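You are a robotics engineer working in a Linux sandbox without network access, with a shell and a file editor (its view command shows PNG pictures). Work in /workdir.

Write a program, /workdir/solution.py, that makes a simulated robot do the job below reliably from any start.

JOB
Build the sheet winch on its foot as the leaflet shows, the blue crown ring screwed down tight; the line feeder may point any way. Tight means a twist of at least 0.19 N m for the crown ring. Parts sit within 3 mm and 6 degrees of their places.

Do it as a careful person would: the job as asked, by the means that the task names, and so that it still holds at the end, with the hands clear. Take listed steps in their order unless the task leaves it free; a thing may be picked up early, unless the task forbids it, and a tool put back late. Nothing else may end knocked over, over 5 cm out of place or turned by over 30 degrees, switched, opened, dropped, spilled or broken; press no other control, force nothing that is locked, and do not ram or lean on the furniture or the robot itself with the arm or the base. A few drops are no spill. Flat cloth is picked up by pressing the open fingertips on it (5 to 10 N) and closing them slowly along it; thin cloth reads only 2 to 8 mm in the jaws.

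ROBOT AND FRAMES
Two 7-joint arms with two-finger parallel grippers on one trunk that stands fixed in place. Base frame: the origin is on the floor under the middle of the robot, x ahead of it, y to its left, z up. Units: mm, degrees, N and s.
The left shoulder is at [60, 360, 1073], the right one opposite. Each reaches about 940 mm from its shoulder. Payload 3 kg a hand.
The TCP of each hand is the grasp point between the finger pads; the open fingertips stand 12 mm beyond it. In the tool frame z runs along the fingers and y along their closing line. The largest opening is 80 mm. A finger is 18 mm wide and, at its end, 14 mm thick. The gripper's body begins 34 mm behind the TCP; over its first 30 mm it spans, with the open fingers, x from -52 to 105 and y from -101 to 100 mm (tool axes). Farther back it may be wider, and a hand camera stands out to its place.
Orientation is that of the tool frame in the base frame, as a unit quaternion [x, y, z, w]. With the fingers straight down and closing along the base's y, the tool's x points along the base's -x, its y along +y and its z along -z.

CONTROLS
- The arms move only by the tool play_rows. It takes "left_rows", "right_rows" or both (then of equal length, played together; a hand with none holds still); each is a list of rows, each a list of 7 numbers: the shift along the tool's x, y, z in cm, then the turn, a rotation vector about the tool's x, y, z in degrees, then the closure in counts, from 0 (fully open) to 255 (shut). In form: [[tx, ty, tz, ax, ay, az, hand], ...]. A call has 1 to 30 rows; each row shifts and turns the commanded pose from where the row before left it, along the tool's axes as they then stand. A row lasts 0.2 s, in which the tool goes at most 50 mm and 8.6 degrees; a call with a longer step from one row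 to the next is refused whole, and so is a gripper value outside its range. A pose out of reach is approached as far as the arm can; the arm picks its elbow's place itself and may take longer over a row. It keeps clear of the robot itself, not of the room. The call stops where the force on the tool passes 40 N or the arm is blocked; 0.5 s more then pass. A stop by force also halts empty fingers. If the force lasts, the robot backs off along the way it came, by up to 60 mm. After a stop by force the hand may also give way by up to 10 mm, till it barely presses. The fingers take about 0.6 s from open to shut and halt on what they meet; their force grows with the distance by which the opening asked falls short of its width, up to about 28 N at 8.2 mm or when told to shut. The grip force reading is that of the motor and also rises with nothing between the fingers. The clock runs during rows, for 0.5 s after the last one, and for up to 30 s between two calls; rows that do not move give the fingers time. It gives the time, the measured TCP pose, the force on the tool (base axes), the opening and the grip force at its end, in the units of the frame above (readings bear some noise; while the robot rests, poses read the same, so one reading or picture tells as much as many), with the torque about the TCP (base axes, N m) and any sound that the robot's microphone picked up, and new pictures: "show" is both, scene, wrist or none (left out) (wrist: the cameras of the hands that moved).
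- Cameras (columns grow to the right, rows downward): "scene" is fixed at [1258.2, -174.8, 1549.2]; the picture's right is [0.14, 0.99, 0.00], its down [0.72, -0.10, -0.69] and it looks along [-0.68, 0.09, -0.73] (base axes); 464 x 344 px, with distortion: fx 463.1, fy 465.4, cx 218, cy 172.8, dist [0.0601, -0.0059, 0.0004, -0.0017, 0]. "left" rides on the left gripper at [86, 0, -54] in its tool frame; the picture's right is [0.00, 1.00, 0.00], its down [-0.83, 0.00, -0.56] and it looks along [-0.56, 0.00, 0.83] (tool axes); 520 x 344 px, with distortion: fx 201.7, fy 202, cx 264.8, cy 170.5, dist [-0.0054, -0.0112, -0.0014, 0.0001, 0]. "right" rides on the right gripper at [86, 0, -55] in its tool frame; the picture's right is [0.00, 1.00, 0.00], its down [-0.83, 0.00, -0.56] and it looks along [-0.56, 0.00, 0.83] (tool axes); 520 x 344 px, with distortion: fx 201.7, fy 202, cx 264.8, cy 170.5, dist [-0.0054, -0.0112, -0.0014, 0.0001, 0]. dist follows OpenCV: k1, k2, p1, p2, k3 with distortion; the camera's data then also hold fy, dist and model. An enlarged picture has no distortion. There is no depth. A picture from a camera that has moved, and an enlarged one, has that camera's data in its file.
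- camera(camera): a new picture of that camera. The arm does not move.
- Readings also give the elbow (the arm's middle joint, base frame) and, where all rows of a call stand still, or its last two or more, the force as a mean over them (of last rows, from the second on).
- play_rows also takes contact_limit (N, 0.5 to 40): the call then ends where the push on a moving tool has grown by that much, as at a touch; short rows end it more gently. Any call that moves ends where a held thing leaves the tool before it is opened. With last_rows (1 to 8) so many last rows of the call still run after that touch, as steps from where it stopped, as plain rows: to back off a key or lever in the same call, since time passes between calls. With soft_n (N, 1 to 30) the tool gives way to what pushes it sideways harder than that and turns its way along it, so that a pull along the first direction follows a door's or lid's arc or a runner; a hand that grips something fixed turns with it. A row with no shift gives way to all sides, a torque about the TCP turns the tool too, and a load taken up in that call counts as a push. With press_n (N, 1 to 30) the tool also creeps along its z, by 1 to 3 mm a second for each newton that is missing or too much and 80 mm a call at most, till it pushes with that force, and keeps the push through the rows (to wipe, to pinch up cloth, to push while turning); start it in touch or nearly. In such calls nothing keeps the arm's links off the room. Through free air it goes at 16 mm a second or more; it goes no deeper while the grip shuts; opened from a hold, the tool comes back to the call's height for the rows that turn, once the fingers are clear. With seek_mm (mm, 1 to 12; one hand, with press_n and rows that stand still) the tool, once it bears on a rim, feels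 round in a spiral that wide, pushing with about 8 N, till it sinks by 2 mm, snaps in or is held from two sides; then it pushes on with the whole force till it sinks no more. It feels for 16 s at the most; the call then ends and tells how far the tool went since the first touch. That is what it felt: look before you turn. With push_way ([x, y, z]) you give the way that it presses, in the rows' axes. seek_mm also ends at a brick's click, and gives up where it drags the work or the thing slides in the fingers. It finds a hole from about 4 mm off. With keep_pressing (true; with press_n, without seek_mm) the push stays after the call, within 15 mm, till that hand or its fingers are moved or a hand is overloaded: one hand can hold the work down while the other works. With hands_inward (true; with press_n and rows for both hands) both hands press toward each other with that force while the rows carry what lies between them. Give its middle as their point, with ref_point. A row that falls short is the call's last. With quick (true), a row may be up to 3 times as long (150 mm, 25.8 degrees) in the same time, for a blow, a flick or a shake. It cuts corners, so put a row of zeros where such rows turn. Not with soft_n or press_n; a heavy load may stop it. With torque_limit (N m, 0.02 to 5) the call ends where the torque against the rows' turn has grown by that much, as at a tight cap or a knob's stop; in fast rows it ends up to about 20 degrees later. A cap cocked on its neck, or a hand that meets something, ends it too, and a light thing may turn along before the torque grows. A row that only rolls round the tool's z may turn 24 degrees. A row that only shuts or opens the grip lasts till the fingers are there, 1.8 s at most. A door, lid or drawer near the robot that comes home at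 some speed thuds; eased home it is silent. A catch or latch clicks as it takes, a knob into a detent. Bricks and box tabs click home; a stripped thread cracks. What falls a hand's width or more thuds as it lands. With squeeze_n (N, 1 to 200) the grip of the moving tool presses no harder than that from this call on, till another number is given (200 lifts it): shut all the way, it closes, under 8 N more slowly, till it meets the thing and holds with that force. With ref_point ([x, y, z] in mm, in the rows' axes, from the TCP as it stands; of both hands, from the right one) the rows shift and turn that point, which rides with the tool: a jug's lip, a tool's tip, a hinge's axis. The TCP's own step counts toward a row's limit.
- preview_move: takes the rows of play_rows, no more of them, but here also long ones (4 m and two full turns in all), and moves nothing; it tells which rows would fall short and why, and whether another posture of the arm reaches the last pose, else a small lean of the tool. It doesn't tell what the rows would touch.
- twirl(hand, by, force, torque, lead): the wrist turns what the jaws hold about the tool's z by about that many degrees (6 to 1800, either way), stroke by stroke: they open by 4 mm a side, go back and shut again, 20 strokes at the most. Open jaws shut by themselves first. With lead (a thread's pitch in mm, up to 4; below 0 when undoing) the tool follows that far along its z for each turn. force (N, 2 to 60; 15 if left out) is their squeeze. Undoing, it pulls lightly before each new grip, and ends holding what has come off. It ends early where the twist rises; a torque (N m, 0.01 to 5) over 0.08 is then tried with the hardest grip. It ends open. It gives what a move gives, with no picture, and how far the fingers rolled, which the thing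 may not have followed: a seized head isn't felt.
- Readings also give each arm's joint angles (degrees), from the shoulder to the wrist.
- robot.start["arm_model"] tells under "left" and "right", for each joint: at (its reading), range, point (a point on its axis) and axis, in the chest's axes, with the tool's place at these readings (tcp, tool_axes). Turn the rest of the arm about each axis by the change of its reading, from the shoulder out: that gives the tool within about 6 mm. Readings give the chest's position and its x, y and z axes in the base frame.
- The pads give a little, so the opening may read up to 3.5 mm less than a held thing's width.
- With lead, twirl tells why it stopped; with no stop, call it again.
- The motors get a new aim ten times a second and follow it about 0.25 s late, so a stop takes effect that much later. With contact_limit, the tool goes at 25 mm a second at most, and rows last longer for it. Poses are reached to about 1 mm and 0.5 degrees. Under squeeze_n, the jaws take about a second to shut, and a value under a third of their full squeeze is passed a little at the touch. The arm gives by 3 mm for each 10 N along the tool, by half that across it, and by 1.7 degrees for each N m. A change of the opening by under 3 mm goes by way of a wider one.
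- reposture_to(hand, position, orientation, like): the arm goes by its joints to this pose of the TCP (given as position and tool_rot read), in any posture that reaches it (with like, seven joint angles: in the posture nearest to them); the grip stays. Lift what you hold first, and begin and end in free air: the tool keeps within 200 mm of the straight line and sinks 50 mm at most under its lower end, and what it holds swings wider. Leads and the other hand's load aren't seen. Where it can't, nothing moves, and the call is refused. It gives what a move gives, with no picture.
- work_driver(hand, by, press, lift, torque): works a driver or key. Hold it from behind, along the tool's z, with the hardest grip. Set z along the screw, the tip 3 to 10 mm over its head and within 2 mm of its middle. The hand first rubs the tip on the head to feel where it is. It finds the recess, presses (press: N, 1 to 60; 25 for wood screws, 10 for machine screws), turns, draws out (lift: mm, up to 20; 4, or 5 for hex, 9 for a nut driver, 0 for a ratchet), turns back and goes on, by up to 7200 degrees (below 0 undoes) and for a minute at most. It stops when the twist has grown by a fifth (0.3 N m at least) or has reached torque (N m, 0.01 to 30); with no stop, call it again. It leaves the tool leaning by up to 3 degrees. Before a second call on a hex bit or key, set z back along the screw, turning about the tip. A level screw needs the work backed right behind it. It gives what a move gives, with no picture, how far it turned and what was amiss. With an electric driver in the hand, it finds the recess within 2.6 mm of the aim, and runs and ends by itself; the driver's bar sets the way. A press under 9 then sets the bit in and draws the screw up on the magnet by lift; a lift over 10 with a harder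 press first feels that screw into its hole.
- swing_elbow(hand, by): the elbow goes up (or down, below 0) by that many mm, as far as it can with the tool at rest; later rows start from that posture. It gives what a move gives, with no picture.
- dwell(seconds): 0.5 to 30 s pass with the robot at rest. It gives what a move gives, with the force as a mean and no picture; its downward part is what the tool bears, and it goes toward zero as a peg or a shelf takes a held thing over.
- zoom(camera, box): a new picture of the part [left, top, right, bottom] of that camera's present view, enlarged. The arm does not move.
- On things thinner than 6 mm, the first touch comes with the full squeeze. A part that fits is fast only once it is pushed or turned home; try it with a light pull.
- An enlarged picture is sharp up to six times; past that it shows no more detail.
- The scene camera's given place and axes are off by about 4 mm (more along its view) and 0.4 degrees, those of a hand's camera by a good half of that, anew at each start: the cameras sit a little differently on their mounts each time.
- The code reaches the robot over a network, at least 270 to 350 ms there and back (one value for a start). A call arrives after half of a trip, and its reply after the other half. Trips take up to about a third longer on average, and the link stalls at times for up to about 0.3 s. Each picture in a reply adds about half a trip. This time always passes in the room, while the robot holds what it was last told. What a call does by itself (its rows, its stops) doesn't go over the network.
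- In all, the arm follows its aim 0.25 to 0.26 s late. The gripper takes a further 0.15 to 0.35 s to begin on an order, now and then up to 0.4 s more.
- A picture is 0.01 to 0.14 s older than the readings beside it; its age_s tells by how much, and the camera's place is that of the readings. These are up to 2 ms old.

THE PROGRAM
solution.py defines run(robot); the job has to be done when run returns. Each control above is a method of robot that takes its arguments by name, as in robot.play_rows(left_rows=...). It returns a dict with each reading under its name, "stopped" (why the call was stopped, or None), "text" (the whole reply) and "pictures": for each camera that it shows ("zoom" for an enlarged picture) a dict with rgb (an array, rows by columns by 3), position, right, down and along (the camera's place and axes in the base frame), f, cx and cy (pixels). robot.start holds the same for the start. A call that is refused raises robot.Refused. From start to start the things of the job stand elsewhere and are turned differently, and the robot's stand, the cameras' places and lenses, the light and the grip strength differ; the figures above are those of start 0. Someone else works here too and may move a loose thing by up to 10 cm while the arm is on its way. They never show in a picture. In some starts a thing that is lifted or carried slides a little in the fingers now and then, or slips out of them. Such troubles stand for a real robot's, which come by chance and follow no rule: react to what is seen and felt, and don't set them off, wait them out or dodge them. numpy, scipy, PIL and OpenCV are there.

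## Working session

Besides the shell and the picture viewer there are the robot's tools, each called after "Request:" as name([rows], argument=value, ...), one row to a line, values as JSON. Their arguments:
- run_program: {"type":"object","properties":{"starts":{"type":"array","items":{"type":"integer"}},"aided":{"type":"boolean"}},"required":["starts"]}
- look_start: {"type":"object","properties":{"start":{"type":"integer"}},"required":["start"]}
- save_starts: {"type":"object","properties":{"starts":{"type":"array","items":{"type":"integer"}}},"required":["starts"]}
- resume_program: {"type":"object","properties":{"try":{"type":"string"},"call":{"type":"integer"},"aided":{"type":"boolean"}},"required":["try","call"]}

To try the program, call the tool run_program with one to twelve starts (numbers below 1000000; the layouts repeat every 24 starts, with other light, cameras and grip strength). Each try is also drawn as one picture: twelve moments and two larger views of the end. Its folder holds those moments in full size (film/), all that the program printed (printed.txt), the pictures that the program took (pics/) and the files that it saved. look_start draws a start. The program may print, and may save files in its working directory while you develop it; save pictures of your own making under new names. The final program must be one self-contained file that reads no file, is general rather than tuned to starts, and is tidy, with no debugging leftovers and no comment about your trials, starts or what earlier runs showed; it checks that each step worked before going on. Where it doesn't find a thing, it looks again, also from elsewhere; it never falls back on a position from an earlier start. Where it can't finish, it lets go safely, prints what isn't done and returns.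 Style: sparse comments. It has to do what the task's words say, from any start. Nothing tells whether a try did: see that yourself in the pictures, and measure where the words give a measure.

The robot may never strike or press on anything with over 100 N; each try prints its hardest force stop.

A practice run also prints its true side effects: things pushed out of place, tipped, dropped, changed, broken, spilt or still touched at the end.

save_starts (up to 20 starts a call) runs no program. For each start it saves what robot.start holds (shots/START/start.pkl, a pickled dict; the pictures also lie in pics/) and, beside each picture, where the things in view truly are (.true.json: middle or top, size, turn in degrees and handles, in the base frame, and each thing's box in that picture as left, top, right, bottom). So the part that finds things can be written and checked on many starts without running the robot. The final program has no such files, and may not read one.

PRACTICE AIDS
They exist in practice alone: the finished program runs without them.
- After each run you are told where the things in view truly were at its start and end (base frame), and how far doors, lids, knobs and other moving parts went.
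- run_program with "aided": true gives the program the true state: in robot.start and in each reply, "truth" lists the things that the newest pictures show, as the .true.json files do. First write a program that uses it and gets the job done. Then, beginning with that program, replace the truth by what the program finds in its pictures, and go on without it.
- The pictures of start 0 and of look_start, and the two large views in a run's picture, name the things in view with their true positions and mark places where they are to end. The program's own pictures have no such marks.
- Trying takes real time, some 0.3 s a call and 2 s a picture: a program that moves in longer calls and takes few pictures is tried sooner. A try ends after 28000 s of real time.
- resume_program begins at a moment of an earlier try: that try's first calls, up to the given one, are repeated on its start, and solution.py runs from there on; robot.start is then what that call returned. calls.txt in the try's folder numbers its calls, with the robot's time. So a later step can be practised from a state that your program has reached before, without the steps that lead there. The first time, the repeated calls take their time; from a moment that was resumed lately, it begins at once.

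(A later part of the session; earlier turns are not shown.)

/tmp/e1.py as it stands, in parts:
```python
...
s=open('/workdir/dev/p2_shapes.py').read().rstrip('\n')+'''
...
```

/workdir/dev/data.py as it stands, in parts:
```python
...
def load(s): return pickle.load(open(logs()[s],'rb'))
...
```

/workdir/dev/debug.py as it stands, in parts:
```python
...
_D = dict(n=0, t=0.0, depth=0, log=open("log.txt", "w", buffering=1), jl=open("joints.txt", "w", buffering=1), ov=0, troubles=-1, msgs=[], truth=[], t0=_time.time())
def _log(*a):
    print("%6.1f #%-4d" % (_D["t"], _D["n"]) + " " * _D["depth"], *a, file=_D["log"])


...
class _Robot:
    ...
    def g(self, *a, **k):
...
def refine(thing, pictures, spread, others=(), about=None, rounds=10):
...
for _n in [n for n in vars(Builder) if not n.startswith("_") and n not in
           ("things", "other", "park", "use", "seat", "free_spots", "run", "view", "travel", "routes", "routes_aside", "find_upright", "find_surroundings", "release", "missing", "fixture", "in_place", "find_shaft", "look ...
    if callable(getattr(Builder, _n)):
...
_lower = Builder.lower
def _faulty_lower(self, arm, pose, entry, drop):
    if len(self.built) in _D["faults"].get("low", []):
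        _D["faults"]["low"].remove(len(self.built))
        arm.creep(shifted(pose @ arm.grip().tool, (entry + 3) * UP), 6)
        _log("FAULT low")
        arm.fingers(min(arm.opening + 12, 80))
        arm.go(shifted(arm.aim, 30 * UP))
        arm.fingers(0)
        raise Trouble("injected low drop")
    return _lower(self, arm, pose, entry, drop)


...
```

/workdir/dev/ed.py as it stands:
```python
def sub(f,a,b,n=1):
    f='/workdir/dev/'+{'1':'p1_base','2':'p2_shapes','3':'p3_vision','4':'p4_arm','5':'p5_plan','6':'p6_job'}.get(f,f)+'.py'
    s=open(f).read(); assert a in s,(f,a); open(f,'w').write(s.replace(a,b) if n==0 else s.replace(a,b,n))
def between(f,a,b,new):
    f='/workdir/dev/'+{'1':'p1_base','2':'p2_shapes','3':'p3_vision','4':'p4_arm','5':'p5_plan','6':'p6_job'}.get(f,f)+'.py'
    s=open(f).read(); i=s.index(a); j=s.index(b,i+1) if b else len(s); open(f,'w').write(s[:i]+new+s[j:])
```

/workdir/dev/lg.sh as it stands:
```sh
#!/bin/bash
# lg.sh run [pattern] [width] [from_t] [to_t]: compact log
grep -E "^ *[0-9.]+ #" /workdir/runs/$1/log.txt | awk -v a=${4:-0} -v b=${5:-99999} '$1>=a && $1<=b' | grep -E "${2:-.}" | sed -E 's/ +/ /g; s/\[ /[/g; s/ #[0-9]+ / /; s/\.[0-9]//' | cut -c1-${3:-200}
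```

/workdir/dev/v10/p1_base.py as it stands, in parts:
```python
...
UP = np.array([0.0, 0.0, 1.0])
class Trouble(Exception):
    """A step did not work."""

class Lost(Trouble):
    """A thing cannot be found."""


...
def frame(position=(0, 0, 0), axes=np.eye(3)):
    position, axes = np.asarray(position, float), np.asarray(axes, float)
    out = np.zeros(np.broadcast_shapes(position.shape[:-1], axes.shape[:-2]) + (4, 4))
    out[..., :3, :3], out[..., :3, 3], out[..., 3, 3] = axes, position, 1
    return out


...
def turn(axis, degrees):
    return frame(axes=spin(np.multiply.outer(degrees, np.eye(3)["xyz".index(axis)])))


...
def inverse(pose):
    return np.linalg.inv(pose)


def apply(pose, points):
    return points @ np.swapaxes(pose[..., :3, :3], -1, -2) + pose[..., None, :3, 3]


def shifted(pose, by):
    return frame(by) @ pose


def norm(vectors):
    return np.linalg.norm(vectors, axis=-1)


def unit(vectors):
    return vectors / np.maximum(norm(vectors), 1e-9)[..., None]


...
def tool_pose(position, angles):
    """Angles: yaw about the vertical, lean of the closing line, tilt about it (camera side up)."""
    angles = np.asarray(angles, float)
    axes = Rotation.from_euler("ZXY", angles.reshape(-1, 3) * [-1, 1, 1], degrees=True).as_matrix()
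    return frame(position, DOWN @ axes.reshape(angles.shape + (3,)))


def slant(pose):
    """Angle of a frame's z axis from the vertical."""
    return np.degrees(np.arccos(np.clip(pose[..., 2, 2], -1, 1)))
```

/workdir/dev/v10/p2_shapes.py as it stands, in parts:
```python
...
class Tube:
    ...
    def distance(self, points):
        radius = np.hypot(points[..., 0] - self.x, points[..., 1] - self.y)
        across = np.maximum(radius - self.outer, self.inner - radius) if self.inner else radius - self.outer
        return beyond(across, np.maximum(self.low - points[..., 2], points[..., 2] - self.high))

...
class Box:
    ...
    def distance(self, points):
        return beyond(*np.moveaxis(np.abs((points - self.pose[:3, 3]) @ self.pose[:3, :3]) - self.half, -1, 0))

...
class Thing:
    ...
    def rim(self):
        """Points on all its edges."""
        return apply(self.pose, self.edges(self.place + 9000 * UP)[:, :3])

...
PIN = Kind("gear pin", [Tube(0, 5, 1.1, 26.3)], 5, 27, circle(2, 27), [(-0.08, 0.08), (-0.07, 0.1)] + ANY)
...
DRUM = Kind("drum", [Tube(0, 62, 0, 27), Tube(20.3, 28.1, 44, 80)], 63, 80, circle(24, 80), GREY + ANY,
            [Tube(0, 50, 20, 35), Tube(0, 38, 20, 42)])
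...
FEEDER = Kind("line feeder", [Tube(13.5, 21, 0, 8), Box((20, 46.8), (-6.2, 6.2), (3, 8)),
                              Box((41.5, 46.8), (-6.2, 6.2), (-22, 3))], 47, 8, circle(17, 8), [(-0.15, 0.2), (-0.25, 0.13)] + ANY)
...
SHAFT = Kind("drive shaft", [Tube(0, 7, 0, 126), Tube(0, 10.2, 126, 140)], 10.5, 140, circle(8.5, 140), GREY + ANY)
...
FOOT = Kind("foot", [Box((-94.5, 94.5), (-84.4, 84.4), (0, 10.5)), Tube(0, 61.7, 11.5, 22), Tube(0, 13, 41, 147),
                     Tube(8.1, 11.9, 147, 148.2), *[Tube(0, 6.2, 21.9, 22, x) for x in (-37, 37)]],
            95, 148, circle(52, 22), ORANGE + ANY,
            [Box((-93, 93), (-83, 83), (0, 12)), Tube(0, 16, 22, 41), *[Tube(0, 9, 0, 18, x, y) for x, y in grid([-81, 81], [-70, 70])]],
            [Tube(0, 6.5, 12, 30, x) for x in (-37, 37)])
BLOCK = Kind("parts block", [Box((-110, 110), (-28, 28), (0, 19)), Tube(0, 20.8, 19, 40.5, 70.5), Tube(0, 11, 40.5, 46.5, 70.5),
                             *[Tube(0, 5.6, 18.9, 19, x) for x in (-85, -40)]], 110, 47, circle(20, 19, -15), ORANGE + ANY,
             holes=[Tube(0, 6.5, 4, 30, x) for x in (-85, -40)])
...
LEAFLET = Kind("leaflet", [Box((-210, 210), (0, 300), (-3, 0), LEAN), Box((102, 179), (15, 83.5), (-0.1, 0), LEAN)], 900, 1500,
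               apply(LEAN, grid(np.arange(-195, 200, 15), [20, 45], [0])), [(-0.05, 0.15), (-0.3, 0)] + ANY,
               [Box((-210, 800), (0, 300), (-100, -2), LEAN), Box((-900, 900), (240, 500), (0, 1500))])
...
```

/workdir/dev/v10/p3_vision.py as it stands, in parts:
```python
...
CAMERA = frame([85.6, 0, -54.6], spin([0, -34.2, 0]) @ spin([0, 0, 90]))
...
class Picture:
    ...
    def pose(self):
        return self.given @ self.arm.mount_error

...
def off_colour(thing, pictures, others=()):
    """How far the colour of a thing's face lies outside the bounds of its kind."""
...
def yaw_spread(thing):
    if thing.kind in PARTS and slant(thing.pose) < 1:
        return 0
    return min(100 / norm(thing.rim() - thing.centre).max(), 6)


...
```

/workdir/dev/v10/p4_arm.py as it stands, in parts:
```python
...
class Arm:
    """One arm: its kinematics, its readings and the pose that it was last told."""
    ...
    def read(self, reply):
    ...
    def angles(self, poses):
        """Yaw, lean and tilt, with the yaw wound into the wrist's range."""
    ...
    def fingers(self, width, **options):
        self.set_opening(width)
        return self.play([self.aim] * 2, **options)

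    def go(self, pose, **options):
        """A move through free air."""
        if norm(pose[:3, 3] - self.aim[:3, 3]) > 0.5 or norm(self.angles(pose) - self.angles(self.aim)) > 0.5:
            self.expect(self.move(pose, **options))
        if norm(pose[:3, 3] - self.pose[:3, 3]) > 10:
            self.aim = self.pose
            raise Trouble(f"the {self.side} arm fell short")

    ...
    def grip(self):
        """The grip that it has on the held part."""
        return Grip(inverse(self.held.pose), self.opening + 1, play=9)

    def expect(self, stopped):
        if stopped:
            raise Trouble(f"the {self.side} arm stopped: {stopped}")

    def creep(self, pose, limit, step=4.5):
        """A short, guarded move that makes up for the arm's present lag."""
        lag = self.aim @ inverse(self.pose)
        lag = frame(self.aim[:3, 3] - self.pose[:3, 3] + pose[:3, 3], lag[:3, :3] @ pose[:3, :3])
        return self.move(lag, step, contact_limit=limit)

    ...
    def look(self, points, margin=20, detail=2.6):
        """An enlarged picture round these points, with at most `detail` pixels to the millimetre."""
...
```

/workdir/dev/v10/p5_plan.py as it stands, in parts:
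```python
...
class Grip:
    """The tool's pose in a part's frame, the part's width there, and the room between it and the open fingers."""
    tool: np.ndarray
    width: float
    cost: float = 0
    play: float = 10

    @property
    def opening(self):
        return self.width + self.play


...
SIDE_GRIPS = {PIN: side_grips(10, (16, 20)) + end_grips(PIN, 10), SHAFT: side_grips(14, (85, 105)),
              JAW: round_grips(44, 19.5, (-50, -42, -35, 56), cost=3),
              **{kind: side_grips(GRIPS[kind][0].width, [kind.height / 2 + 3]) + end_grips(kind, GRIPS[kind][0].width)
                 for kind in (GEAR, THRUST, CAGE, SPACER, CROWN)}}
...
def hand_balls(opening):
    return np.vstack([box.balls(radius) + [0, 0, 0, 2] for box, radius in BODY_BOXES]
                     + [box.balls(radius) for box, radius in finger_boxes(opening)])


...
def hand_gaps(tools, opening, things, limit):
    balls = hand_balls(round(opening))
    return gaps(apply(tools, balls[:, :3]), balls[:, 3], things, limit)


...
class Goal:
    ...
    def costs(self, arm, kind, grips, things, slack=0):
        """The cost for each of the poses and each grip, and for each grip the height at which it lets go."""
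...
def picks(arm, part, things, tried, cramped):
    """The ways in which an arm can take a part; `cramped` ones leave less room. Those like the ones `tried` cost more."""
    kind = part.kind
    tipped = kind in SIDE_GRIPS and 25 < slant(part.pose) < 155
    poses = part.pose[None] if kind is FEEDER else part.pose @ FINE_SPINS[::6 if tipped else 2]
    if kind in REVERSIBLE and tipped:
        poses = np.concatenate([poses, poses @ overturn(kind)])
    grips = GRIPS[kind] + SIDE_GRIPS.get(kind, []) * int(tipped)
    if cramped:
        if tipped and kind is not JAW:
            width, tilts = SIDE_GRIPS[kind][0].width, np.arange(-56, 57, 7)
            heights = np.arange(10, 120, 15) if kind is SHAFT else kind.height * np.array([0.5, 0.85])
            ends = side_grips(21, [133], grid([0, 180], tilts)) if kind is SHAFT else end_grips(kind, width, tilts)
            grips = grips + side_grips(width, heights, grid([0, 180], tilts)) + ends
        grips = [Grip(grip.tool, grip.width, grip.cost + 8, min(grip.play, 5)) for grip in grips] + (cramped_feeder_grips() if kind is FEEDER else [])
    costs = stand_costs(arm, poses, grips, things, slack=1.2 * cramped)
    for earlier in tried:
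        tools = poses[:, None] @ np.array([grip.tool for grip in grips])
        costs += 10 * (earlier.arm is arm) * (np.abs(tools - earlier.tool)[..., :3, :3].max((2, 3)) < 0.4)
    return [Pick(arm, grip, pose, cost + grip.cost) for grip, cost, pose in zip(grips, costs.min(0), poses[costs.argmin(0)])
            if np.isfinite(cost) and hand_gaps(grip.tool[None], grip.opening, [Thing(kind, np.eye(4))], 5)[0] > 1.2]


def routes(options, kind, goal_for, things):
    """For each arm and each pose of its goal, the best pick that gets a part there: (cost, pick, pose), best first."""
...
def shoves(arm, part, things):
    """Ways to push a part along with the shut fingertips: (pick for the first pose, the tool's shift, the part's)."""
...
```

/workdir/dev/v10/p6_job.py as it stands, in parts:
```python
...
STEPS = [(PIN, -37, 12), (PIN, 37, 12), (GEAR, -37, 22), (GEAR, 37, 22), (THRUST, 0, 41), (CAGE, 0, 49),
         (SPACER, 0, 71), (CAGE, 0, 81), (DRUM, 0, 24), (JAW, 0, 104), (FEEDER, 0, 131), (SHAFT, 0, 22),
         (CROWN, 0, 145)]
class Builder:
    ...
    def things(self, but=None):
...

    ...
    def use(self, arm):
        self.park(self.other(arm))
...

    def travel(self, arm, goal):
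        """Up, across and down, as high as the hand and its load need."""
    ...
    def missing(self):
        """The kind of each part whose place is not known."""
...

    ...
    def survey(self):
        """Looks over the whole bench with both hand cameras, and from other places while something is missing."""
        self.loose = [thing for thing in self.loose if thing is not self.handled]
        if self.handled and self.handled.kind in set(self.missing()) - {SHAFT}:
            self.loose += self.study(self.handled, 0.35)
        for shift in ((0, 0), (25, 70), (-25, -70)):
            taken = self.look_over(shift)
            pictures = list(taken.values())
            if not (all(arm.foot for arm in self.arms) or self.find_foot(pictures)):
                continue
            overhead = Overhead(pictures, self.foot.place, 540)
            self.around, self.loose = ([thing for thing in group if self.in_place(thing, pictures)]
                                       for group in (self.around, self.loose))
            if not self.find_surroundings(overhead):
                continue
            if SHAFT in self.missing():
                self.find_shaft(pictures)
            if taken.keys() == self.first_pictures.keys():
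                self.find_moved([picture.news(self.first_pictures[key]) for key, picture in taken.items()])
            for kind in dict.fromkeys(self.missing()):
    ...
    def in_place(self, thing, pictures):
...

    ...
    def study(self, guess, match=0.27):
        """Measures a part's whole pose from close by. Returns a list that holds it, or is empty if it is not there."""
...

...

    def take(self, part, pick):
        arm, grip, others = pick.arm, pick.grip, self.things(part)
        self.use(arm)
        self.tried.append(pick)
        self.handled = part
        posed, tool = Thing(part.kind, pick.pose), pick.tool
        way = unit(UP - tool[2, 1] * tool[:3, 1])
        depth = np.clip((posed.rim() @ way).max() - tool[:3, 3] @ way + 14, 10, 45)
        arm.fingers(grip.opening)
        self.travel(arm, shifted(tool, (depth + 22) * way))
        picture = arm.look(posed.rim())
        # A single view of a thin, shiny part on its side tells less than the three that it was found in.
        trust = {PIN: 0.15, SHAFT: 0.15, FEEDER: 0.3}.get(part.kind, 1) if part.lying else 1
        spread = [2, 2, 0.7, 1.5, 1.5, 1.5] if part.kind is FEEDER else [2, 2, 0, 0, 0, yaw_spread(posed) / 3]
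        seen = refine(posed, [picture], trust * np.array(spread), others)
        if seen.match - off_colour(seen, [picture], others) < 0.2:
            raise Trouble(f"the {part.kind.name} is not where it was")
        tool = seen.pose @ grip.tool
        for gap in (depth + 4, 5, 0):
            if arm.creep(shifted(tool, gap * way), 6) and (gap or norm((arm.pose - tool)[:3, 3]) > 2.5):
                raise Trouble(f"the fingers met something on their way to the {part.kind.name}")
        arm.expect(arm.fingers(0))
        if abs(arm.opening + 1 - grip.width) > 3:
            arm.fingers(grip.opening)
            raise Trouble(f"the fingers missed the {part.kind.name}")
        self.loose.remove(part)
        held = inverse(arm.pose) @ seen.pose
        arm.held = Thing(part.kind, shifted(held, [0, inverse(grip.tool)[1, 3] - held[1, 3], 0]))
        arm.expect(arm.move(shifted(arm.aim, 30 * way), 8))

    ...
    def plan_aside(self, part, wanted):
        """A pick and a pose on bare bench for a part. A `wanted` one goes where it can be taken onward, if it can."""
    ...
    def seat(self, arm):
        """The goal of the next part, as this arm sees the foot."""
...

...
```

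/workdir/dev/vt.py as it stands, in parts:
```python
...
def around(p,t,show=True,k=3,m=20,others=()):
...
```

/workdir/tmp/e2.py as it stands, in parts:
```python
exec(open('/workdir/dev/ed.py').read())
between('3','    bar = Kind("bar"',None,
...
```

```bash
cd /workdir; cat > dev/t71.py <<'E'
import sys,json,os,pickle,numpy as np
src=''.join(open('/workdir/dev/%s.py'%f).read() for f in ('p1_base','p2_shapes','p3_vision','p4_arm','p5_plan','p6_job'))
exec(src)
np.set_printoptions(precision=1,suppress=True,linewidth=200)
class R: start=pickle.load(open('/workdir/shots/160/start.pkl','rb'))
def near(tool,opening,foot):
    b=hand_balls(round(opening)); c=apply(tool,b[:,:3]); g=foot.distance(c,60)-b[:,3]; i=np.argsort(g)[:3]
    return [(round(g[k],1),b[k].round(),c[k].round()) for k in i]
if __name__=='__main__':
    a=Arm(R,'left')
    d='/workdir/runs/036_start160/'
    files=sorted(int(f[:-10]) for f in os.listdir(d+'pics') if f.endswith('zoom.json'))
    L=[l.split() for l in open(d+'calls.txt')]
    zooms=[int(l[0]) for l in L if l[-1]=='zoom']
    foot=Thing(FOOT,frame([610,100,725]))
    for n,f in zip(zooms,files):
        j=json.load(open(d+'pics/%03d_zoom.json'%f)); T=frame(j['position'],np.c_[j['right'],j['down'],j['along']])@inverse(CAMERA)
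        if n>150 and T[2,3]<830:
            print(n,T[:3,3],a.angles(T),[(l[1],l[3][:4]) for l in L[n-2:n+6]])
            for dz in (0,-22,-36): print('    ',dz,near(shifted(T,dz*UP),17,foot)[:2])
    foot=Thing(FOOT,frame([750,-10,725])@turn('z',90.))
    for z in (830,815,807.5,800,780,764): print(z,near(tool_pose([745.8,-47.1,z],[119,0,-31]),20,foot))
E
python dev/t71.py; grep " cal " runs/040_start162/log.txt; grep -A6 "^1096.* take" runs/040_start162/log.txt | cut -c1-330; tail -4 runs/040_start162/joints.txt
```

```text
166 [649.5 100.9 795.4] [-222.9   -0.1  -32. ] [('293.4', 'play'), ('293.8', 'zoom'), ('295.8', 'play'), ('297.4', 'play'), ('298.8', 'play'), ('301.0', 'play'), ('306.8', 'repo'), ('308.6', 'play')]
     0 [(np.float64(3.6), array([-44.,   9., -53.,  10.]), array([637., 101., 864.])), (np.float64(4.1), array([-6., 20.,  9.,  3.]), array([629.,  93., 791.]))]
     -22 [(np.float64(2.0), array([-6., 20.,  9.,  3.]), array([629.,  93., 769.])), (np.float64(3.6), array([-44.,   9., -53.,  10.]), array([637., 101., 842.]))]
     -36 [(np.float64(-1.4), array([  6., -20.,   9.,   3.]), array([663., 115., 749.])), (np.float64(-1.4), array([  6., -16.,   9.,   3.]), array([660., 112., 749.]))]
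212 [651.4 101.4 794.6] [-43.4  -0.1  43.7] [('371.0', 'play'), ('371.4', 'zoom'), ('373.2', 'play'), ('374.4', 'play'), ('375.9', 'play'), ('377.3', 'play'), ('379.4', 'play'), ('383.3', 'repo')]
     0 [(np.float64(5.0), array([  6., -20.,   9.,   3.]), array([630.,  95., 792.])), (np.float64(7.2), array([  6., -16.,   9.,   3.]), array([633.,  97., 792.]))]
     -22 [(np.float64(3.5), array([  6., -20.,   9.,   3.]), array([630.,  95., 770.])), (np.float64(3.5), array([ 85.,  -6., -58.,   8.]), array([632., 112., 873.]))]
     -36 [(np.float64(-2.1), array([ -6., -20.,   9.,   3.]), array([637.,  89., 748.])), (np.float64(-2.1), array([ -6., -16.,   9.,   3.]), array([639.,  91., 748.]))]
261 [649.9 101.9 795.3] [-223.4    0.2  -32.1] [('454.9', 'play'), ('455.2', 'zoom'), ('457.0', 'play'), ('458.6', 'play'), ('460.0', 'play'), ('462.2', 'play'), ('467.9', 'repo'), ('469.8', 'play')]
     0 [(np.float64(4.0), array([-44.,   9., -53.,  10.]), array([637., 101., 864.])), (np.float64(4.1), array([-6., 20.,  9.,  3.]), array([629.,  95., 791.]))]
     -22 [(np.float64(2.0), array([-6., 20.,  9.,  3.]), array([629.,  95., 769.])), (np.float64(3.8), array([-6., 16.,  9.,  3.]), array([632.,  97., 769.]))]
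     -36 [(np.float64(-1.5), array([ 6., 20.,  9.,  3.]), array([637.,  88., 748.])), (np.float64(-1.5), array([ 6., 16.,  9.,  3.]), array([639.,  90., 748.]))]
307 [649.5 101.1 795.5] [-42.5   0.1  43.9] [('532.3', 'play'), ('532.6', 'zoom'), ('534.7', 'play'), ('536.1', 'play'), ('537.4', 'play'), ('538.8', 'play'), ('540.9', 'play'), ('544.8', 'repo')]
     0 [(np.float64(3.5), array([  6., -20.,   9.,   3.]), array([629.,  94., 793.])), (np.float64(5.5), array([  6., -16.,   9.,   3.]), array([631.,  97., 793.]))]
     -22 [(np.float64(2.1), array([ 85.,  -6., -58.,   8.]), array([630., 111., 874.])), (np.float64(3.0), array([ 91.,  -6., -58.,   8.]), array([627., 114., 878.]))]
     -36 [(np.float64(-1.2), array([-6., 20.,  9.,  3.]), array([661., 117., 749.])), (np.float64(-1.2), array([-6., 16.,  9.,  3.]), array([659., 114., 749.]))]
356 [649.2 101.3 795.4] [-223.1    0.1  -32. ] [('616.6', 'play'), ('616.9', 'zoom'), ('619.0', 'play'), ('620.5', 'play'), ('622.0', 'play'), ('624.1', 'play'), ('629.9', 'repo'), ('631.8', 'play')]
     0 [(np.float64(3.2), array([-44.,   9., -53.,  10.]), array([636., 101., 864.])), (np.float64(3.7), array([-6., 20.,  9.,  3.]), array([629.,  94., 791.]))]
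     -22 [(np.float64(1.7), array([-6., 20.,  9.,  3.]), array([629.,  94., 769.])), (np.float64(3.2), array([-44.,   9., -53.,  10.]), array([636., 101., 842.]))]
     -36 [(np.float64(-1.4), array([ 6., 20.,  9.,  3.]), array([636.,  87., 749.])), (np.float64(-1.4), array([ 6., 16.,  9.,  3.]), array([639.,  90., 749.]))]
402 [651.3 100.7 795.2] [-43.2  -0.2  44. ] [('694.4', 'play'), ('694.8', 'zoom'), ('696.8', 'play'), ('698.0', 'play'), ('699.3', 'play'), ('700.7', 'play'), ('702.8', 'play'), ('706.7', 'repo')]
     0 [(np.float64(5.2), array([  6., -20.,   9.,   3.]), array([630.,  94., 793.])), (np.float64(7.3), array([  6., -16.,   9.,   3.]), array([633.,  97., 793.]))]
     -22 [(np.float64(3.3), array([ 85.,  -6., -58.,   8.]), array([632., 110., 874.])), (np.float64(3.7), array([ 91.,  -6., -58.,   8.]), array([629., 113., 878.]))]
     -36 [(np.float64(-1.5), array([ -6., -20.,   9.,   3.]), array([637.,  88., 748.])), (np.float64(-1.5), array([ -6., -16.,   9.,   3.]), array([639.,  91., 748.]))]
451 [649.9 101.6 796.4] [-223.2    0.1  -32. ] [('778.2', 'play'), ('778.5', 'zoom'), ('780.6', 'play'), ('782.1', 'play'), ('783.5', 'play'), ('785.7', 'play'), ('791.5', 'repo'), ('793.5', 'play')]
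     0 [(np.float64(4.0), array([-44.,   9., -53.,  10.]), array([637., 101., 865.])), (np.float64(4.2), array([-6., 20.,  9.,  3.]), array([629.,  94., 792.]))]
     -22 [(np.float64(2.8), array([-6., 20.,  9.,  3.]), array([629.,  94., 770.])), (np.float64(4.0), array([-44.,   9., -53.,  10.]), array([637., 101., 843.]))]
     -36 [(np.float64(-0.4), array([ 6., 20.,  9.,  3.]), array([637.,  87., 750.])), (np.float64(-0.4), array([ 6., 16.,  9.,  3.]), array([640.,  90., 750.]))]
497 [649.9 102.  794.6] [-42.9  -0.2  43.9] [('856.1', 'play'), ('856.4', 'zoom'), ('858.2', 'play'), ('859.7', 'play'), ('861.4', 'play'), ('862.8', 'play'), ('864.9', 'play'), ('868.8', 'repo')]
     0 [(np.float64(3.6), array([  6., -20.,   9.,   3.]), array([629.,  95., 792.])), (np.float64(5.7), array([  6., -16.,   9.,   3.]), array([632.,  98., 792.]))]
     -22 [(np.float64(2.4), array([ 85.,  -6., -58.,   8.]), array([630., 112., 873.])), (np.float64(2.5), array([  6., -20.,   9.,   3.]), array([629.,  95., 770.]))]
     -36 [(np.float64(-2.1), array([ -6., -20.,   9.,   3.]), array([635.,  89., 748.])), (np.float64(-2.1), array([ -6., -16.,   9.,   3.]), array([638.,  92., 748.]))]
545 [651.9 101.6 794. ] [-44.2  -0.3  43.9] [('936.7', 'play'), ('937.1', 'zoom'), ('938.9', 'play'), ('940.6', 'play'), ('942.1', 'play'), ('944.2', 'play'), ('948.0', 'repo')]
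     0 [(np.float64(5.4), array([  6., -20.,   9.,   3.]), array([631.,  95., 792.])), (np.float64(7.6), array([  6., -20.,   5.,   3.]), array([633.,  93., 794.]))]
     -22 [(np.float64(3.5), array([  6., -20.,   9.,   3.]), array([631.,  95., 770.])), (np.float64(4.2), array([ 91.,  -6., -58.,   8.]), array([629., 115., 877.]))]
     -36 [(np.float64(-2.7), array([ -6., -20.,   9.,   3.]), array([637.,  89., 747.])), (np.float64(-2.7), array([ -6., -16.,   9.,   3.]), array([640.,  92., 747.]))]
830 [(np.float64(4.6), array([ -6., -21.,   9.,   3.]), array([759., -28., 825.])), (np.float64(5.2), array([ -6., -17.,   9.,   3.]), array([756., -30., 825.])), (np.float64(6.4), array([ -6., -13.,   9.,   3.]), array([752., -32., 825.]))]
815 [(np.float64(4.6), array([ -6., -21.,   9.,   3.]), array([759., -28., 810.])), (np.float64(5.2), array([ -6., -17.,   9.,   3.]), array([756., -30., 810.])), (np.float64(5.4), array([-44.,  -9., -53.,  10.]), array([749., -34., 883.]))]
807.5 [(np.float64(1.3), array([-44.,  -9., -53.,  10.]), array([749., -34., 876.])), (np.float64(4.6), array([ -6., -21.,   9.,   3.]), array([759., -28., 803.])), (np.float64(5.2), array([ -6., -17.,   9.,   3.]), array([756., -30., 803.]))]
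800 [(np.float64(0.7), array([-44.,  -9., -53.,  10.]), array([749., -34., 868.])), (np.float64(4.6), array([ -6., -21.,   9.,   3.]), array([759., -28., 795.])), (np.float64(5.2), array([ -6., -17.,   9.,   3.]), array([756., -30., 795.]))]
780 [(np.float64(0.7), array([-44.,  -9., -53.,  10.]), array([749., -34., 848.])), (np.float64(4.6), array([ -6., -21.,   9.,   3.]), array([759., -28., 775.])), (np.float64(5.2), array([ -6., -17.,   9.,   3.]), array([756., -30., 775.]))]
764 [(np.float64(0.7), array([-44.,  -9., -53.,  10.]), array([749., -34., 832.])), (np.float64(1.6), array([ -6., -21.,   9.,   3.]), array([759., -28., 759.])), (np.float64(2.2), array([ -6., -17.,   9.,   3.]), array([756., -30., 759.]))]
 269.2 #48     cal right foot@[750.8 -10.6 725. ] tilt0 m0.62 [ 1.3  2.1 -0. ] [ 0.6  0.  -0.1] [0.58, 0.56]
 296.3 #63     cal left foot@[750.8  -9.4 725. ] tilt0 m0.65 [0.4 0.5 0.1] [-0.8 -1.5  2.4] [0.66, 0.57]
1096.0 #488   > take gear pin@[735.8 -28.4 752.4] tilt89 m0.72, pick(right w10 play10 [747.2 -49.1 763.7][119.   0. -31.] c15) 
1098.7 #489    fingers 20 -> 19.9 [312.7 -22.4 925.1][-165.   -0.    4.] F [-0.1 -0.1  0.3]
1108.4 #491    · play_ r {'contact_limit': 10} p [745.8, -47.1, 807.5] F [0.1, 0.2, 0.1] o 19.9 STOP stopped in row 6 (right hand): the force stopped in row 6 (right hand): the force on the tool changed by as much as was asked; the commanded pose now lies on the row's line, as far along as the tool got
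1108.4 #491    !! take Trouble("the right arm stopped: stopped in row 6 (right hand): the force on the tool changed by as much as was asked; the commanded pose now lies on the row's line, as far along as the tool got") truth: pin[736, 293, 5] t90 pin[742, -39, 752] t90 feed[599, 199, 730] t20
1108.4 #491  end; real 1218 s, cpu 84 s
1096.0 #487 r r [312.3 -21.3 925.6][-165.   -0.    4.] [  56.   -8.   -2.  153.   -5.   32. -137.] [  82. -330. 1398.] off -1
1098.7 #489 r p [312.3 -21.4 925.4][-165.   -0.    4.] [  56.   -8.   -2.  153.   -5.   32. -137.] [  82. -330. 1398.] off -1
1102.4 #490 r r [746.7 -47.9 925.2][119.  -0. -32.] [  16.   53.    2.   61.   30.   76. -112.] [ 349. -275. 1202.] off 4
1108.4 #491 r p [745.8 -47.1 807.5][119.   0. -32.] [  16.   63.    4.   60.   30.   67. -116.] [ 368. -270. 1144.] off 5
```

```bash
cd /workdir; cat > tmp/e1.py <<'E'
exec(open('/workdir/dev/ed.py').read())
sub('5','''    cost: float

    @property
    def tool(self):
        return self.pose @ self.grip.tool
''','''    cost: float
    blocked: bool = False

    @property
    def tool(self):
        return self.pose @ self.grip.tool
''')
sub('5','''    """The ways in which an arm can take a part; `cramped` ones leave less room. Those like the ones `tried` cost more."""
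    kind = part.kind
    tipped = kind in SIDE_GRIPS and 25 < slant(part.pose) < 155
''','''    """The ways in which an arm can take a part; `cramped` ones leave less room.

    Those like the ones `tried` cost more, and are left out where the hand was blocked.
    """
    kind = part.kind
    tipped = kind in SIDE_GRIPS and abs(slant(part.pose) - 90) < (82 if cramped and kind is PIN else 65)
''')
sub('5','''    for earlier in tried:
        tools = poses[:, None] @ np.array([grip.tool for grip in grips])
        costs += 10 * (earlier.arm is arm) * (np.abs(tools - earlier.tool)[..., :3, :3].max((2, 3)) < 0.4)
''','''    tools, blocks = poses[:, None] @ np.array([grip.tool for grip in grips]), np.zeros(costs.shape)
    for earlier in tried:
        alike = np.abs(tools - earlier.tool)[..., :3, :3].max((2, 3)) < 0.4
        costs += 10 * (earlier.arm is arm) * alike
        if earlier.blocked and norm(earlier.pose[:3, 3] - part.place) < 4 + kind.height * tipped:
            blocks += alike & [grip.opening >= earlier.grip.opening for grip in grips]
    costs[blocks > cramped] = np.inf
''')
sub('6','''        self.travel(arm, shifted(tool, (depth + 22) * way))
        picture = arm.look(posed.rim())
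''','''        pick.blocked = True
        self.travel(arm, shifted(tool, (depth + 22) * way))
        picture = arm.look(posed.rim())
''')
sub('6','''        if seen.match - off_colour(seen, [picture], others) < 0.2:
            raise Trouble(f"the {part.kind.name} is not where it was")
''','''        if seen.match - off_colour(seen, [picture], others) < 0.2:
            pick.blocked = False
            raise Trouble(f"the {part.kind.name} is not where it was")
''')
sub('6','''        arm.expect(arm.fingers(0))
        if abs(arm.opening + 1 - grip.width) > 3:''','''        pick.blocked = False
        arm.expect(arm.fingers(0))
        if abs(arm.opening + 1 - grip.width) > 3:''')
E
python tmp/e1.py
cat > dev/t72.py <<'E'
exec(open('/workdir/dev/t71.py').read().split("if __name__")[0])
import time
from multiprocessing import Pool
def scene(rot):
    b=Builder(R)
    P=(750,-10) if rot else (610,100)
    b.foot=Thing(FOOT,frame([*P,725])@turn('z',90.*rot))
    for a in b.arms: a.foot=b.foot
    f=b.foot.pose
    b.around=[Thing(BLOCK,frame([579,34,725])@turn('z',-101.)),Thing(LEAFLET,frame([959,-103,725])@turn('z',-95.))] if rot else [Thing(BLOCK,frame([597,-36,725])@turn('z',2.)),Thing(LEAFLET,frame([655,324,725])@turn('z',-2.))]
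    b.loose=[Thing(SHAFT,b.around[0].pose@frame([10,0,4])),Thing(DRUM,frame([828,-222,725] if rot else [820,79,725]))]
    return b
def desc(p): return '%s o%.0f %s c%.0f g%.1f'%(p.arm.side[0],p.grip.opening,p.arm.angles(p.tool).round(),p.cost,hand_gaps(p.tool[None],p.grip.opening,[p.arm.foot],9)[0])
def plan(b,part):
    out=[]
    for i in range(3):
        r=b.routes(part,b.seat)[:1]; how='direct'
        if not r: r=b.routes(part,b.seat,cramped=True)[:1]; how='cramped'
        if r: pick=r[0][1]
        else:
            r=b.plan_aside(part,True); how='aside'
            if r: pick=r[0]
            else:
                n=sum(1 for arm in b.arms for w in shoves(arm,part,b.things(part))); out.append('shove%d'%n); break
        out.append(how+' '+desc(pick)); pick.blocked=True; b.tried.append(pick)
    return ' | '.join(out)
def case(c):
    rot,second,pitch,yaw,off=c
    b=scene(rot)
    if second: b.built=[Thing(PIN,b.seat(b.active).poses[0])]
    x=STEPS[second][1]; out=np.sign(x)
    base=b.foot.pose@frame([x,0,0])@turn('z',90.-90*out+yaw)
    if pitch<80: pose=base@frame([-1.5,0,17.6])@turn('y',float(pitch))
    else: pose=base@frame([off,0,27])@turn('y',90.)
    part=Thing(PIN,pose)
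    if b.foot.distance(part.rim()+3*UP,1).min()<-1 and pitch>80: return None
    b.loose.append(part); t=time.time(); s=plan(b,part)
    return '%s %s t%.0f'%(c,s,time.time()-t)
if __name__=='__main__':
    C=[(rot,sec,21,yaw,0) for rot,sec in((1,0),(0,1)) for yaw in (180,135,90,45,0)]+[(rot,sec,90,yaw,-4) for rot,sec in((1,0),(0,1)) for yaw in (140,110,90,60,30,0)]
    with Pool(os.cpu_count()) as p:
        for s in p.imap(case,C):
            if s: print(s,flush=True)
E
nproc; time OMP_NUM_THREADS=1 OPENBLAS_NUM_THREADS=1 timeout 400 python dev/t72.py
```

```text
2
(1, 0, 21, 180, 0) cramped r o15 [ 90.  -0. -27.] c34 g0.9 | cramped r o15 [ 56.  12. -31.] c38 g0.6 | cramped r o15 [ 90.  -0. -27.] c44 g0.9 t5
(1, 0, 21, 135, 0) direct r o20 [-89.  15.  36.] c21 g5.8 | direct r o20 [-95.  14.   9.] c21 g4.6 | cramped r o15 [ 79. -12. -24.] c21 g4.2 t5
(1, 0, 21, 90, 0) direct r o20 [-96.  21.  48.] c26 g4.2 | direct l o20 [-152.   10.   32.] c33 g1.5 | cramped r o15 [ 52. -17. -21.] c18 g6.2 t6
(1, 0, 21, 45, 0) direct r o20 [-91.  15.  34.] c18 g3.4 | direct r o20 [187.  17.  37.] c25 g3.5 | cramped r o15 [ 26. -20. -27.] c20 g4.2 t6
(1, 0, 21, 0, 0) direct r o20 [-67.  -8.  39.] c14 g5.2 | direct r o20 [ 56. -12.  -7.] c13 g2.5 | direct r o20 [124.  12.  -7.] c14 g2.5 t6
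(0, 1, 21, 180, 0) cramped l o15 [-180.   -0.  -27.] c35 g0.9 | cramped l o15 [-146.  -12.  -31.] c39 g0.6 | cramped l o15 [-214.   12.  -31.] c40 g0.6 t6
(0, 1, 21, 135, 0) direct l o20 [ 1. 15. 11.] c10 g4.8 | direct l o20 [ 7. 17. 37.] c19 g5.7 | direct l o20 [-28.   6.  30.] c17 g3.9 t3
(0, 1, 21, 90, 0) direct l o20 [-32.  18.   9.] c12 g6.2 | direct l o20 [-0. 21. 20.] c15 g3.6 | direct l o20 [32. 18. 61.] c21 g4.1 t4
(0, 1, 21, 45, 0) direct l o20 [51. -2. 41.] c11 g7.2 | direct l o20 [ 79. -12.  37.] c15 g4.3 | direct l o20 [-51.  21.  18.] c15 g4.0 t4
(0, 1, 21, 0, 0) direct l o20 [ 28. -10.  38.] c14 g4.7 | direct l o20 [ 65. -19.  29.] c16 g3.4 | direct l o20 [-71.  20.  27.] c18 g3.4 t5
(1, 0, 90, 140, -4) cramped r o15 [ 50.   0. -42.] c24 g2.4 | cramped l o15 [ 50.   0. -35.] c31 g2.4 | aside l o15 [-130.   -0.   21.] c33 g2.1 t7
(1, 0, 90, 110, -4) aside r o37 [110.   0. -36.] c25 g1.6 | aside r o37 [-70.   0.  54.] c34 g1.7 | aside r o32 [110.   0. -33.] c36 g4.2 t9
(1, 0, 90, 90, -4) aside r o37 [ 90.   0. -36.] c25 g1.6 | aside r o37 [-90.   0.  54.] c27 g1.7 | aside r o32 [ 90.   0. -33.] c36 g4.2 t10
(1, 0, 90, 60, -4) aside r o37 [ 60.   0. -36.] c24 g1.6 | aside r o15 [-30.   0.   7.] c32 g1.5 | aside r o32 [ 60.   0. -26.] c35 g4.5 t11
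(1, 0, 90, 30, -4) direct r o20 [120.  -0. -27.] c18 g2.2 | cramped r o15 [120.  -0. -28.] c37 g2.3 | cramped r o15 [-60.   0.  42.] c32 g2.4 t4
(1, 0, 90, 0, -4) direct r o20 [-90.   0.  50.] c17 g2.4 | direct r o20 [ 90.  -0. -32.] c17 g2.3 | cramped r o15 [-90.   0.  49.] c34 g2.4 t3
(0, 1, 90, 140, -4) cramped l o15 [-220.    0.  -35.] c30 g2.4 | cramped r o15 [140.   0. -35.] c28 g2.4 | aside l o15 [-40.  -0.  21.] c25 g2.1 t7
(0, 1, 90, 110, -4) aside l o37 [-160.    0.  -36.] c25 g1.6 | aside l o32 [20. -0. 49.] c31 g2.7 | aside l o32 [-160.    0.  -33.] c37 g4.2 t12
(0, 1, 90, 90, -4) cramped l o15 [-90.  -0. -42.] c24 g2.4 | cramped l o15 [90.  0. 49.] c24 g2.4 | cramped l o15 [-90.  -0. -42.] c34 g2.4 t9
(0, 1, 90, 60, -4) direct l o20 [60.  0. 50.] c16 g2.4 | direct l o20 [-120.   -0.  -32.] c17 g2.3 | cramped l o15 [60.  0. 56.] c34 g2.4 t4
(0, 1, 90, 30, -4) direct l o20 [30.  0. 50.] c19 g2.4 | direct l o20 [-150.   -0.  -32.] c17 g2.3 | cramped l o15 [-150.   -0.  -42.] c35 g2.4 t4
(0, 1, 90, 0, -4) aside l o20 [-180.   -0.  -27.] c18 g2.2 | aside l o15 [-180.   -0.  -28.] c36 g2.3 | aside l o32 [90.  0. 42.] c45 g0.5 t12
real	1m16.637s
user	2m10.819s
sys	0m10.891s
```

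```bash
cd /workdir; cat > tmp/e2.py <<'E'
exec(open('/workdir/dev/ed.py').read())
sub('1','''class Lost(Trouble):''','''class Blocked(Trouble):
    """The hand has met something."""


class Lost(Trouble):''')
sub('4','''            raise Trouble(f"the {self.side} arm stopped: {stopped}")''','''            raise Blocked(f"the {self.side} arm stopped: {stopped}")''')
between('6','    def take(self, part, pick):','        arm.expect(arm.fingers(0))','''    def straddle(self, part, pick, way):
        """Brings the open fingers down round a part, against this way. Returns the part as it is seen from there."""
        arm, others = pick.arm, self.things(part)
        posed, tool = Thing(part.kind, pick.pose), pick.tool
        depth = np.clip((posed.rim() @ way).max() - tool[:3, 3] @ way + 14, 10, 45)
        arm.fingers(pick.grip.opening)
        self.travel(arm, shifted(tool, (depth + 22) * way))
        picture = arm.look(posed.rim())
        # A single view of a thin, shiny part on its side tells less than the three that it was found in.
        trust = {PIN: 0.15, SHAFT: 0.15, FEEDER: 0.3}.get(part.kind, 1) if part.lying else 1
        spread = [2, 2, 0.7, 1.5, 1.5, 1.5] if part.kind is FEEDER else [2, 2, 0, 0, 0, yaw_spread(posed) / 3]
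        seen = refine(posed, [picture], trust * np.array(spread), others)
        if seen.match - off_colour(seen, [picture], others) < 0.2:
            raise Trouble(f"the {part.kind.name} is not where it was")
        tool = seen.pose @ pick.grip.tool
        for gap in (depth + 4, 5, 0):
            if arm.creep(shifted(tool, gap * way), 6) and (gap or norm((arm.pose - tool)[:3, 3]) > 2.5):
                raise Blocked(f"the fingers met something on their way to the {part.kind.name}")
        return seen

    def take(self, part, pick):
        arm, grip = pick.arm, pick.grip
        self.use(arm)
        self.tried.append(pick)
        self.handled = part
        way = unit(UP - pick.tool[2, 1] * pick.tool[:3, 1])
        try:
            seen = self.straddle(part, pick, way)
        except Blocked:
            pick.blocked = True
            raise
''')
sub('6','''        if self.handled and self.handled.kind in set(self.missing()) - {SHAFT}:
            self.loose += self.study(self.handled, 0.35)
''','''        wanted = self.handled and self.handled.kind in set(self.missing()) - {SHAFT}
        studied = self.study(self.handled, 0.35) if wanted else []
        self.loose += studied
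        sure = [part for part in studied if part.match > 0.47]
''')
sub('6','''[thing for thing in group if self.in_place(thing, pictures)]''','''[thing for thing in group if thing in sure or self.in_place(thing, pictures)]''')
s=open('/workdir/dev/debug.py').read()
s=s.replace('''    return _lower(self, arm, pose, entry, drop)
''','''    todo = _D["faults"].get("off", {}).get(str(len(self.built)))
    if todo:
        height, inward, along = todo.pop(0)
        way = unit((self.foot.place - pose[:3, 3]) * [1, 1, 0])
        arm.creep(shifted(pose @ arm.grip().tool, (entry + height) * UP + inward * way + along * np.cross(UP, way)), 6)
        _log("FAULT off", height, inward, along)
        arm.fingers(min(arm.opening + 12, 80))
        arm.go(shifted(arm.aim, 30 * UP))
        arm.fingers(0)
        raise Trouble("injected low drop")
    return _lower(self, arm, pose, entry, drop)
''')
s=s.replace('"inset", "spots")','"inset", "spots", "straddle", "views")')
open('/workdir/dev/debug.py','w').write(s)
E
python tmp/e2.py; grep -n "blocked" dev/p6_job.py; echo '{"162": {"stop": 1, "tries": 3, "resume": [0, "PIN", [750,-43,755]]}}' > dev/fault.json; bash dev/build.sh debug; grep -h "< study (gear pin\|< study (.*m0.4[7-9]" runs/03[0-5]*/log.txt | grep -c .
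```

```text
290:            pick.blocked = True
2126 solution.py
9
```

Request:
resume_program(try="036_start162", call=116, aided=true)

```text
start 162: the program ran to its end; ended at 932 s after 407 calls; force stops 0; side effects: wn pin0 is still touched; picture: runs/041_start162/film.png
truly, at the start (base frame, mm): gear pin middle [659.0, 3.0, 738.0], turned 16.0 degrees; winch gear middle [766.0, 174.0, 732.0], turned 61.0 degrees; roller cage middle [678.0, 143.0, 736.0], turned 170.0 degrees; gear pin middle [610.0, -226.0, 738.0], turned -44.0 degrees; winch gear middle [566.0, 265.0, 732.0], turned -155.0 degrees; roller cage middle [677.0, 219.0, 736.0], turned -7.0 degrees; thrust ring middle [904.0, 229.0, 729.0], turned -8.0 degrees; bearing spacer middle [900.0, 303.0, 730.0], turned 74.0 degrees; winch drum middle [828.0, -221.0, 765.0], turned -26.0 degrees; tailing jaw middle [596.0, -146.0, 739.0], turned -108.0 degrees; line feeder middle [811.0, 82.0, 736.0], turned -68.0 degrees; drive shaft middle [576.0, 25.0, 799.0], turned -101.0 degrees; crown ring middle [691.0, -272.0, 734.0], turned -50.0 degrees; winch parts block middle [578.0, 35.0, 748.0], turned -101.0 degrees; housing nut middle [590.0, -490.0, 739.0], turned -90.0 degrees; pump housing middle [702.0, -385.0, 753.0], turned -90.0 degrees
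truly, at the end (base frame, mm): gear pin middle [751.0, -46.0, 777.0], turned -24.0 degrees; winch gear middle [766.0, 174.0, 732.0], turned 61.0 degrees; roller cage middle [678.0, 143.0, 736.0], turned 170.0 degrees; gear pin middle [750.0, -40.0, 754.0], turned 10.0 degrees; winch gear middle [566.0, 265.0, 732.0], turned -155.0 degrees; roller cage middle [677.0, 219.0, 736.0], turned -7.0 degrees; thrust ring middle [904.0, 229.0, 729.0], turned -8.0 degrees; bearing spacer middle [900.0, 303.0, 730.0], turned 74.0 degrees; winch drum middle [828.0, -221.0, 765.0], turned -26.0 degrees; tailing jaw middle [596.0, -146.0, 739.0], turned -108.0 degrees; line feeder middle [599.0, 199.0, 730.0], turned -10.0 degrees; drive shaft middle [576.0, 25.0, 799.0], turned -101.0 degrees; crown ring middle [691.0, -272.0, 734.0], turned -50.0 degrees; winch parts block middle [578.0, 35.0, 748.0], turned -101.0 degrees; leaflet middle [1054.0, -112.0, 858.0], turned -95.0 degrees; pump housing middle [702.0, -385.0, 753.0], turned -90.0 degrees
MB 300 built 0 tight False t 931.4 ['0:the gear pin is not where it was', '0:the gear pin is not where it was', '0:the gear pin is not where it was', '0:the gear pin does not go into its place']
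```

```bash
cd /workdir; bash dev/lg.sh 041_start162 "> (take|shove|make_way|set_aside|advance|lower|recover|insert)|!!|hunt|STOP|< (study|plan_aside|look_in|hover|lower)|~ ov" 210 330 1200 | head -70
```

```text
 342 hunt ov007 gear pin [750. -43. 755.] -> gear pin@[750.4 -48. 742.7] tilt21 m1.05 [749.9 -43.1 755.5] cpu2 truth: pin[750, -43, 755] t21 feed[599, 199, 730] t20
 342 > advance 
 342 > take gear pin@[750.4 -48. 742.7] tilt21 m1.05, pick(right w10 play5 [743.7 -47.2 771.7][62. 12. -31.] c23) 
 362 ~ ov008 gear pin@[751.5 -46.1 742.7] tilt21 m0.45 moved [1.2 1.9 0. ]
 362 !! take Trouble('the gear pin is not where it was') truth: pin[750, -43, 755] t21 feed[599, 199, 730] t20
 362 > recover 
 379 ~ ov009 gear pin@[750.4 -49. 743.1] tilt20 m0.56 moved [0.1 -1. 0.4]
 379 ~ ov010 gear pin@[750.5 -49. 743.1] tilt20 m0.55 moved [0. -0. -0.]
 379 ~ ov011 gear pin@[750.8 -40. 744. ] tilt0 m0.23 moved [0.7 4.2 0. ]
 379 < study (gear pin@[750.5 -49. 743.1] tilt20 m0.55) cpu1
 416 > advance 
 416 > take gear pin@[750.5 -49. 743.1] tilt20 m0.55, pick(right w10 play5 [750.5 -49.8 772.9][95. -0. -28.] c23) 
 437 ~ ov012 gear pin@[750.2 -46.7 743.1] tilt20 m0.50 moved [-0.3 2.2 0. ]
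 437 !! take Trouble('the gear pin is not where it was') truth: pin[750, -43, 755] t21 feed[599, 199, 730] t20
 437 > recover 
 454 ~ ov013 gear pin@[750.4 -49.3 743.4] tilt21 m0.51 moved [-0.1 -0.3 0.3]
 454 ~ ov014 gear pin@[750.4 -49.3 743.4] tilt21 m0.51 moved [0. 0.1 -0. ]
 454 ~ ov015 gear pin@[749.9 -42.2 744. ] tilt0 m0.22 moved [-0. 2.2 0. ]
 454 < study (gear pin@[750.4 -49.3 743.4] tilt21 m0.51) cpu1
 491 > advance 
 491 > take gear pin@[750.4 -49.3 743.4] tilt21 m0.51, pick(right w10 play5 [743.7 -48.4 772.4][61. 12. -31.] c31) 
 512 ~ ov016 gear pin@[750.6 -47.5 743.4] tilt21 m0.47 moved [0.2 1.7 0. ]
 512 !! take Trouble('the gear pin is not where it was') truth: pin[750, -43, 755] t21 feed[599, 199, 730] t20
 512 > recover 
 529 ~ ov017 gear pin@[750.4 -48.9 743.1] tilt20 m0.56 moved [0. 0.3 -0.2]
 529 ~ ov018 gear pin@[750.4 -48.9 743.1] tilt20 m0.56 moved [-0. 0. -0.1]
 529 ~ ov019 gear pin@[750.8 -40.1 744. ] tilt0 m0.22 moved [0.9 4.1 0. ]
 529 < study () cpu0
 580 hunt ov020 gear pin [684.8 314.4 737. ] -> None None cpu2 truth: pin[750, -43, 755] t21 feed[599, 199, 730] t20
 599 hunt ov021 gear pin [348.8 -123.6 737. ] -> None None cpu2 truth: pin[750, -43, 755] t21 feed[599, 199, 730] t20
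 616 hunt ov022 gear pin [612.8 146.4 737. ] -> None None cpu5 truth: pin[750, -43, 755] t21 feed[599, 199, 730] t20
 636 hunt ov023 gear pin [390.8 -135.6 737. ] -> None None cpu2 truth: pin[750, -43, 755] t21 feed[599, 199, 730] t20
 652 ~ ov024 gear pin@[280.3 -7. 728.2] tilt11 m0.08 moved [-5.2 1. 3.2]
 652 ~ ov025 gear pin@[279.5 -7.2 728.8] tilt13 m0.08 moved [-0.8 -0.3 0.6]
 652 ~ ov026 gear pin@[286. -5.1 725. ] tilt0 m0.06 moved [3.6 1.3 0. ]
 652 < study () cpu0
 665 ~ ov027 gear pin@[276.8 4.3 728.1] tilt14 m0.08 moved [-4. -3.7 3.1]
 665 ~ ov028 gear pin@[276.7 4.3 728.6] tilt14 m0.08 moved [-0.1 -0. 0.5]
 665 ~ ov029 gear pin@[283.3 6.4 725. ] tilt0 m0.06 moved [3.4 1.2 0. ]
 665 < study () cpu0
 680 ~ ov030 gear pin@[942.8 239.2 727.2] tilt4 m0.02 moved [1.6 -1.1 2.2]
 680 ~ ov031 gear pin@[944. 239.1 727.4] tilt7 m0.03 moved [1.2 -0.1 0.2]
 680 ~ ov032 gear pin@[942.5 238.5 725. ] tilt0 m0.02 moved [0.2 -0.4 0. ]
 680 < study () cpu0
 731 ~ ov033 gear pin@[297.1 -210. 724.9] tilt9 m0.05 moved [-0.4 0.9 -0.1]
 731 ~ ov034 gear pin@[296.4 -210.6 724.9] tilt10 m0.04 moved [-0.7 -0.6 0. ]
 731 ~ ov035 gear pin@[300.5 -208.6 725. ] tilt0 m0.03 moved [2. 0.9 0. ]
 731 < study () cpu0
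 748 ~ ov036 gear pin@[297.1 210.4 719.7] tilt9 m0.07 moved [-3.3 -3.3 -5.3]
 748 ~ ov037 gear pin@[296.9 210.5 719.5] tilt8 m0.07 moved [-0.2 0.1 -0.2]
 748 ~ ov038 gear pin@[297.2 212.5 725. ] tilt0 m0.02 moved [0.5 -0. 0. ]
 748 < study () cpu0
 762 ~ ov039 gear pin@[300. -51.5 720.5] tilt10 m0.04 moved [-0.9 0.4 -4.5]
 762 ~ ov040 gear pin@[300.1 -50.6 720.8] tilt11 m0.05 moved [0.1 0.9 0.2]
 762 ~ ov041 gear pin@[299.3 -55. 725. ] tilt0 m0.03 moved [0.3 -1.9 0. ]
 762 < study () cpu0
 774 ~ ov042 gear pin@[299.5 50.9 716.7] tilt12 m0.08 moved [3. -0.9 -8.3]
 774 ~ ov043 gear pin@[299.7 50.9 714.2] tilt14 m0.10 moved [0.3 0.1 -2.6]
 774 ~ ov044 gear pin@[299.8 46.4 725. ] tilt0 m0.05 moved [2.9 -2.9 0. ]
 774 < study () cpu0
 826 ~ ov045 gear pin@[659.2 2.3 724.4] tilt0 m0.45 moved [-0.8 -0.5 -0.6]
 826 ~ ov046 gear pin@[659.2 2.3 724.4] tilt0 m0.45 moved [-0. 0. -0.]
 826 ~ ov047 gear pin@[659.5 2.3 725. ] tilt0 m0.43 moved [0.2 -0.1 0. ]
 826 < study (gear pin@[659.5 2.3 725. ] tilt0 m0.43) cpu1
 843 ~ ov048 gear pin@[263.6 -36.3 722.3] tilt12 m0.11 moved [-2. -0.4 -2.7]
 843 ~ ov049 gear pin@[263.3 -36.2 722.2] tilt13 m0.12 moved [-0.3 0.1 -0.1]
 843 ~ ov050 gear pin@[267.9 -35. 725. ] tilt0 m0.08 moved [1.5 0.6 0. ]
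 843 < study () cpu0
 857 ~ ov051 gear pin@[270. 34. 726.6] tilt9 m0.04 moved [0.6 -2. 1.6]
 857 ~ ov052 gear pin@[270.5 33.7 726.8] tilt8 m0.04 moved [0.5 -0.3 0.2]
```

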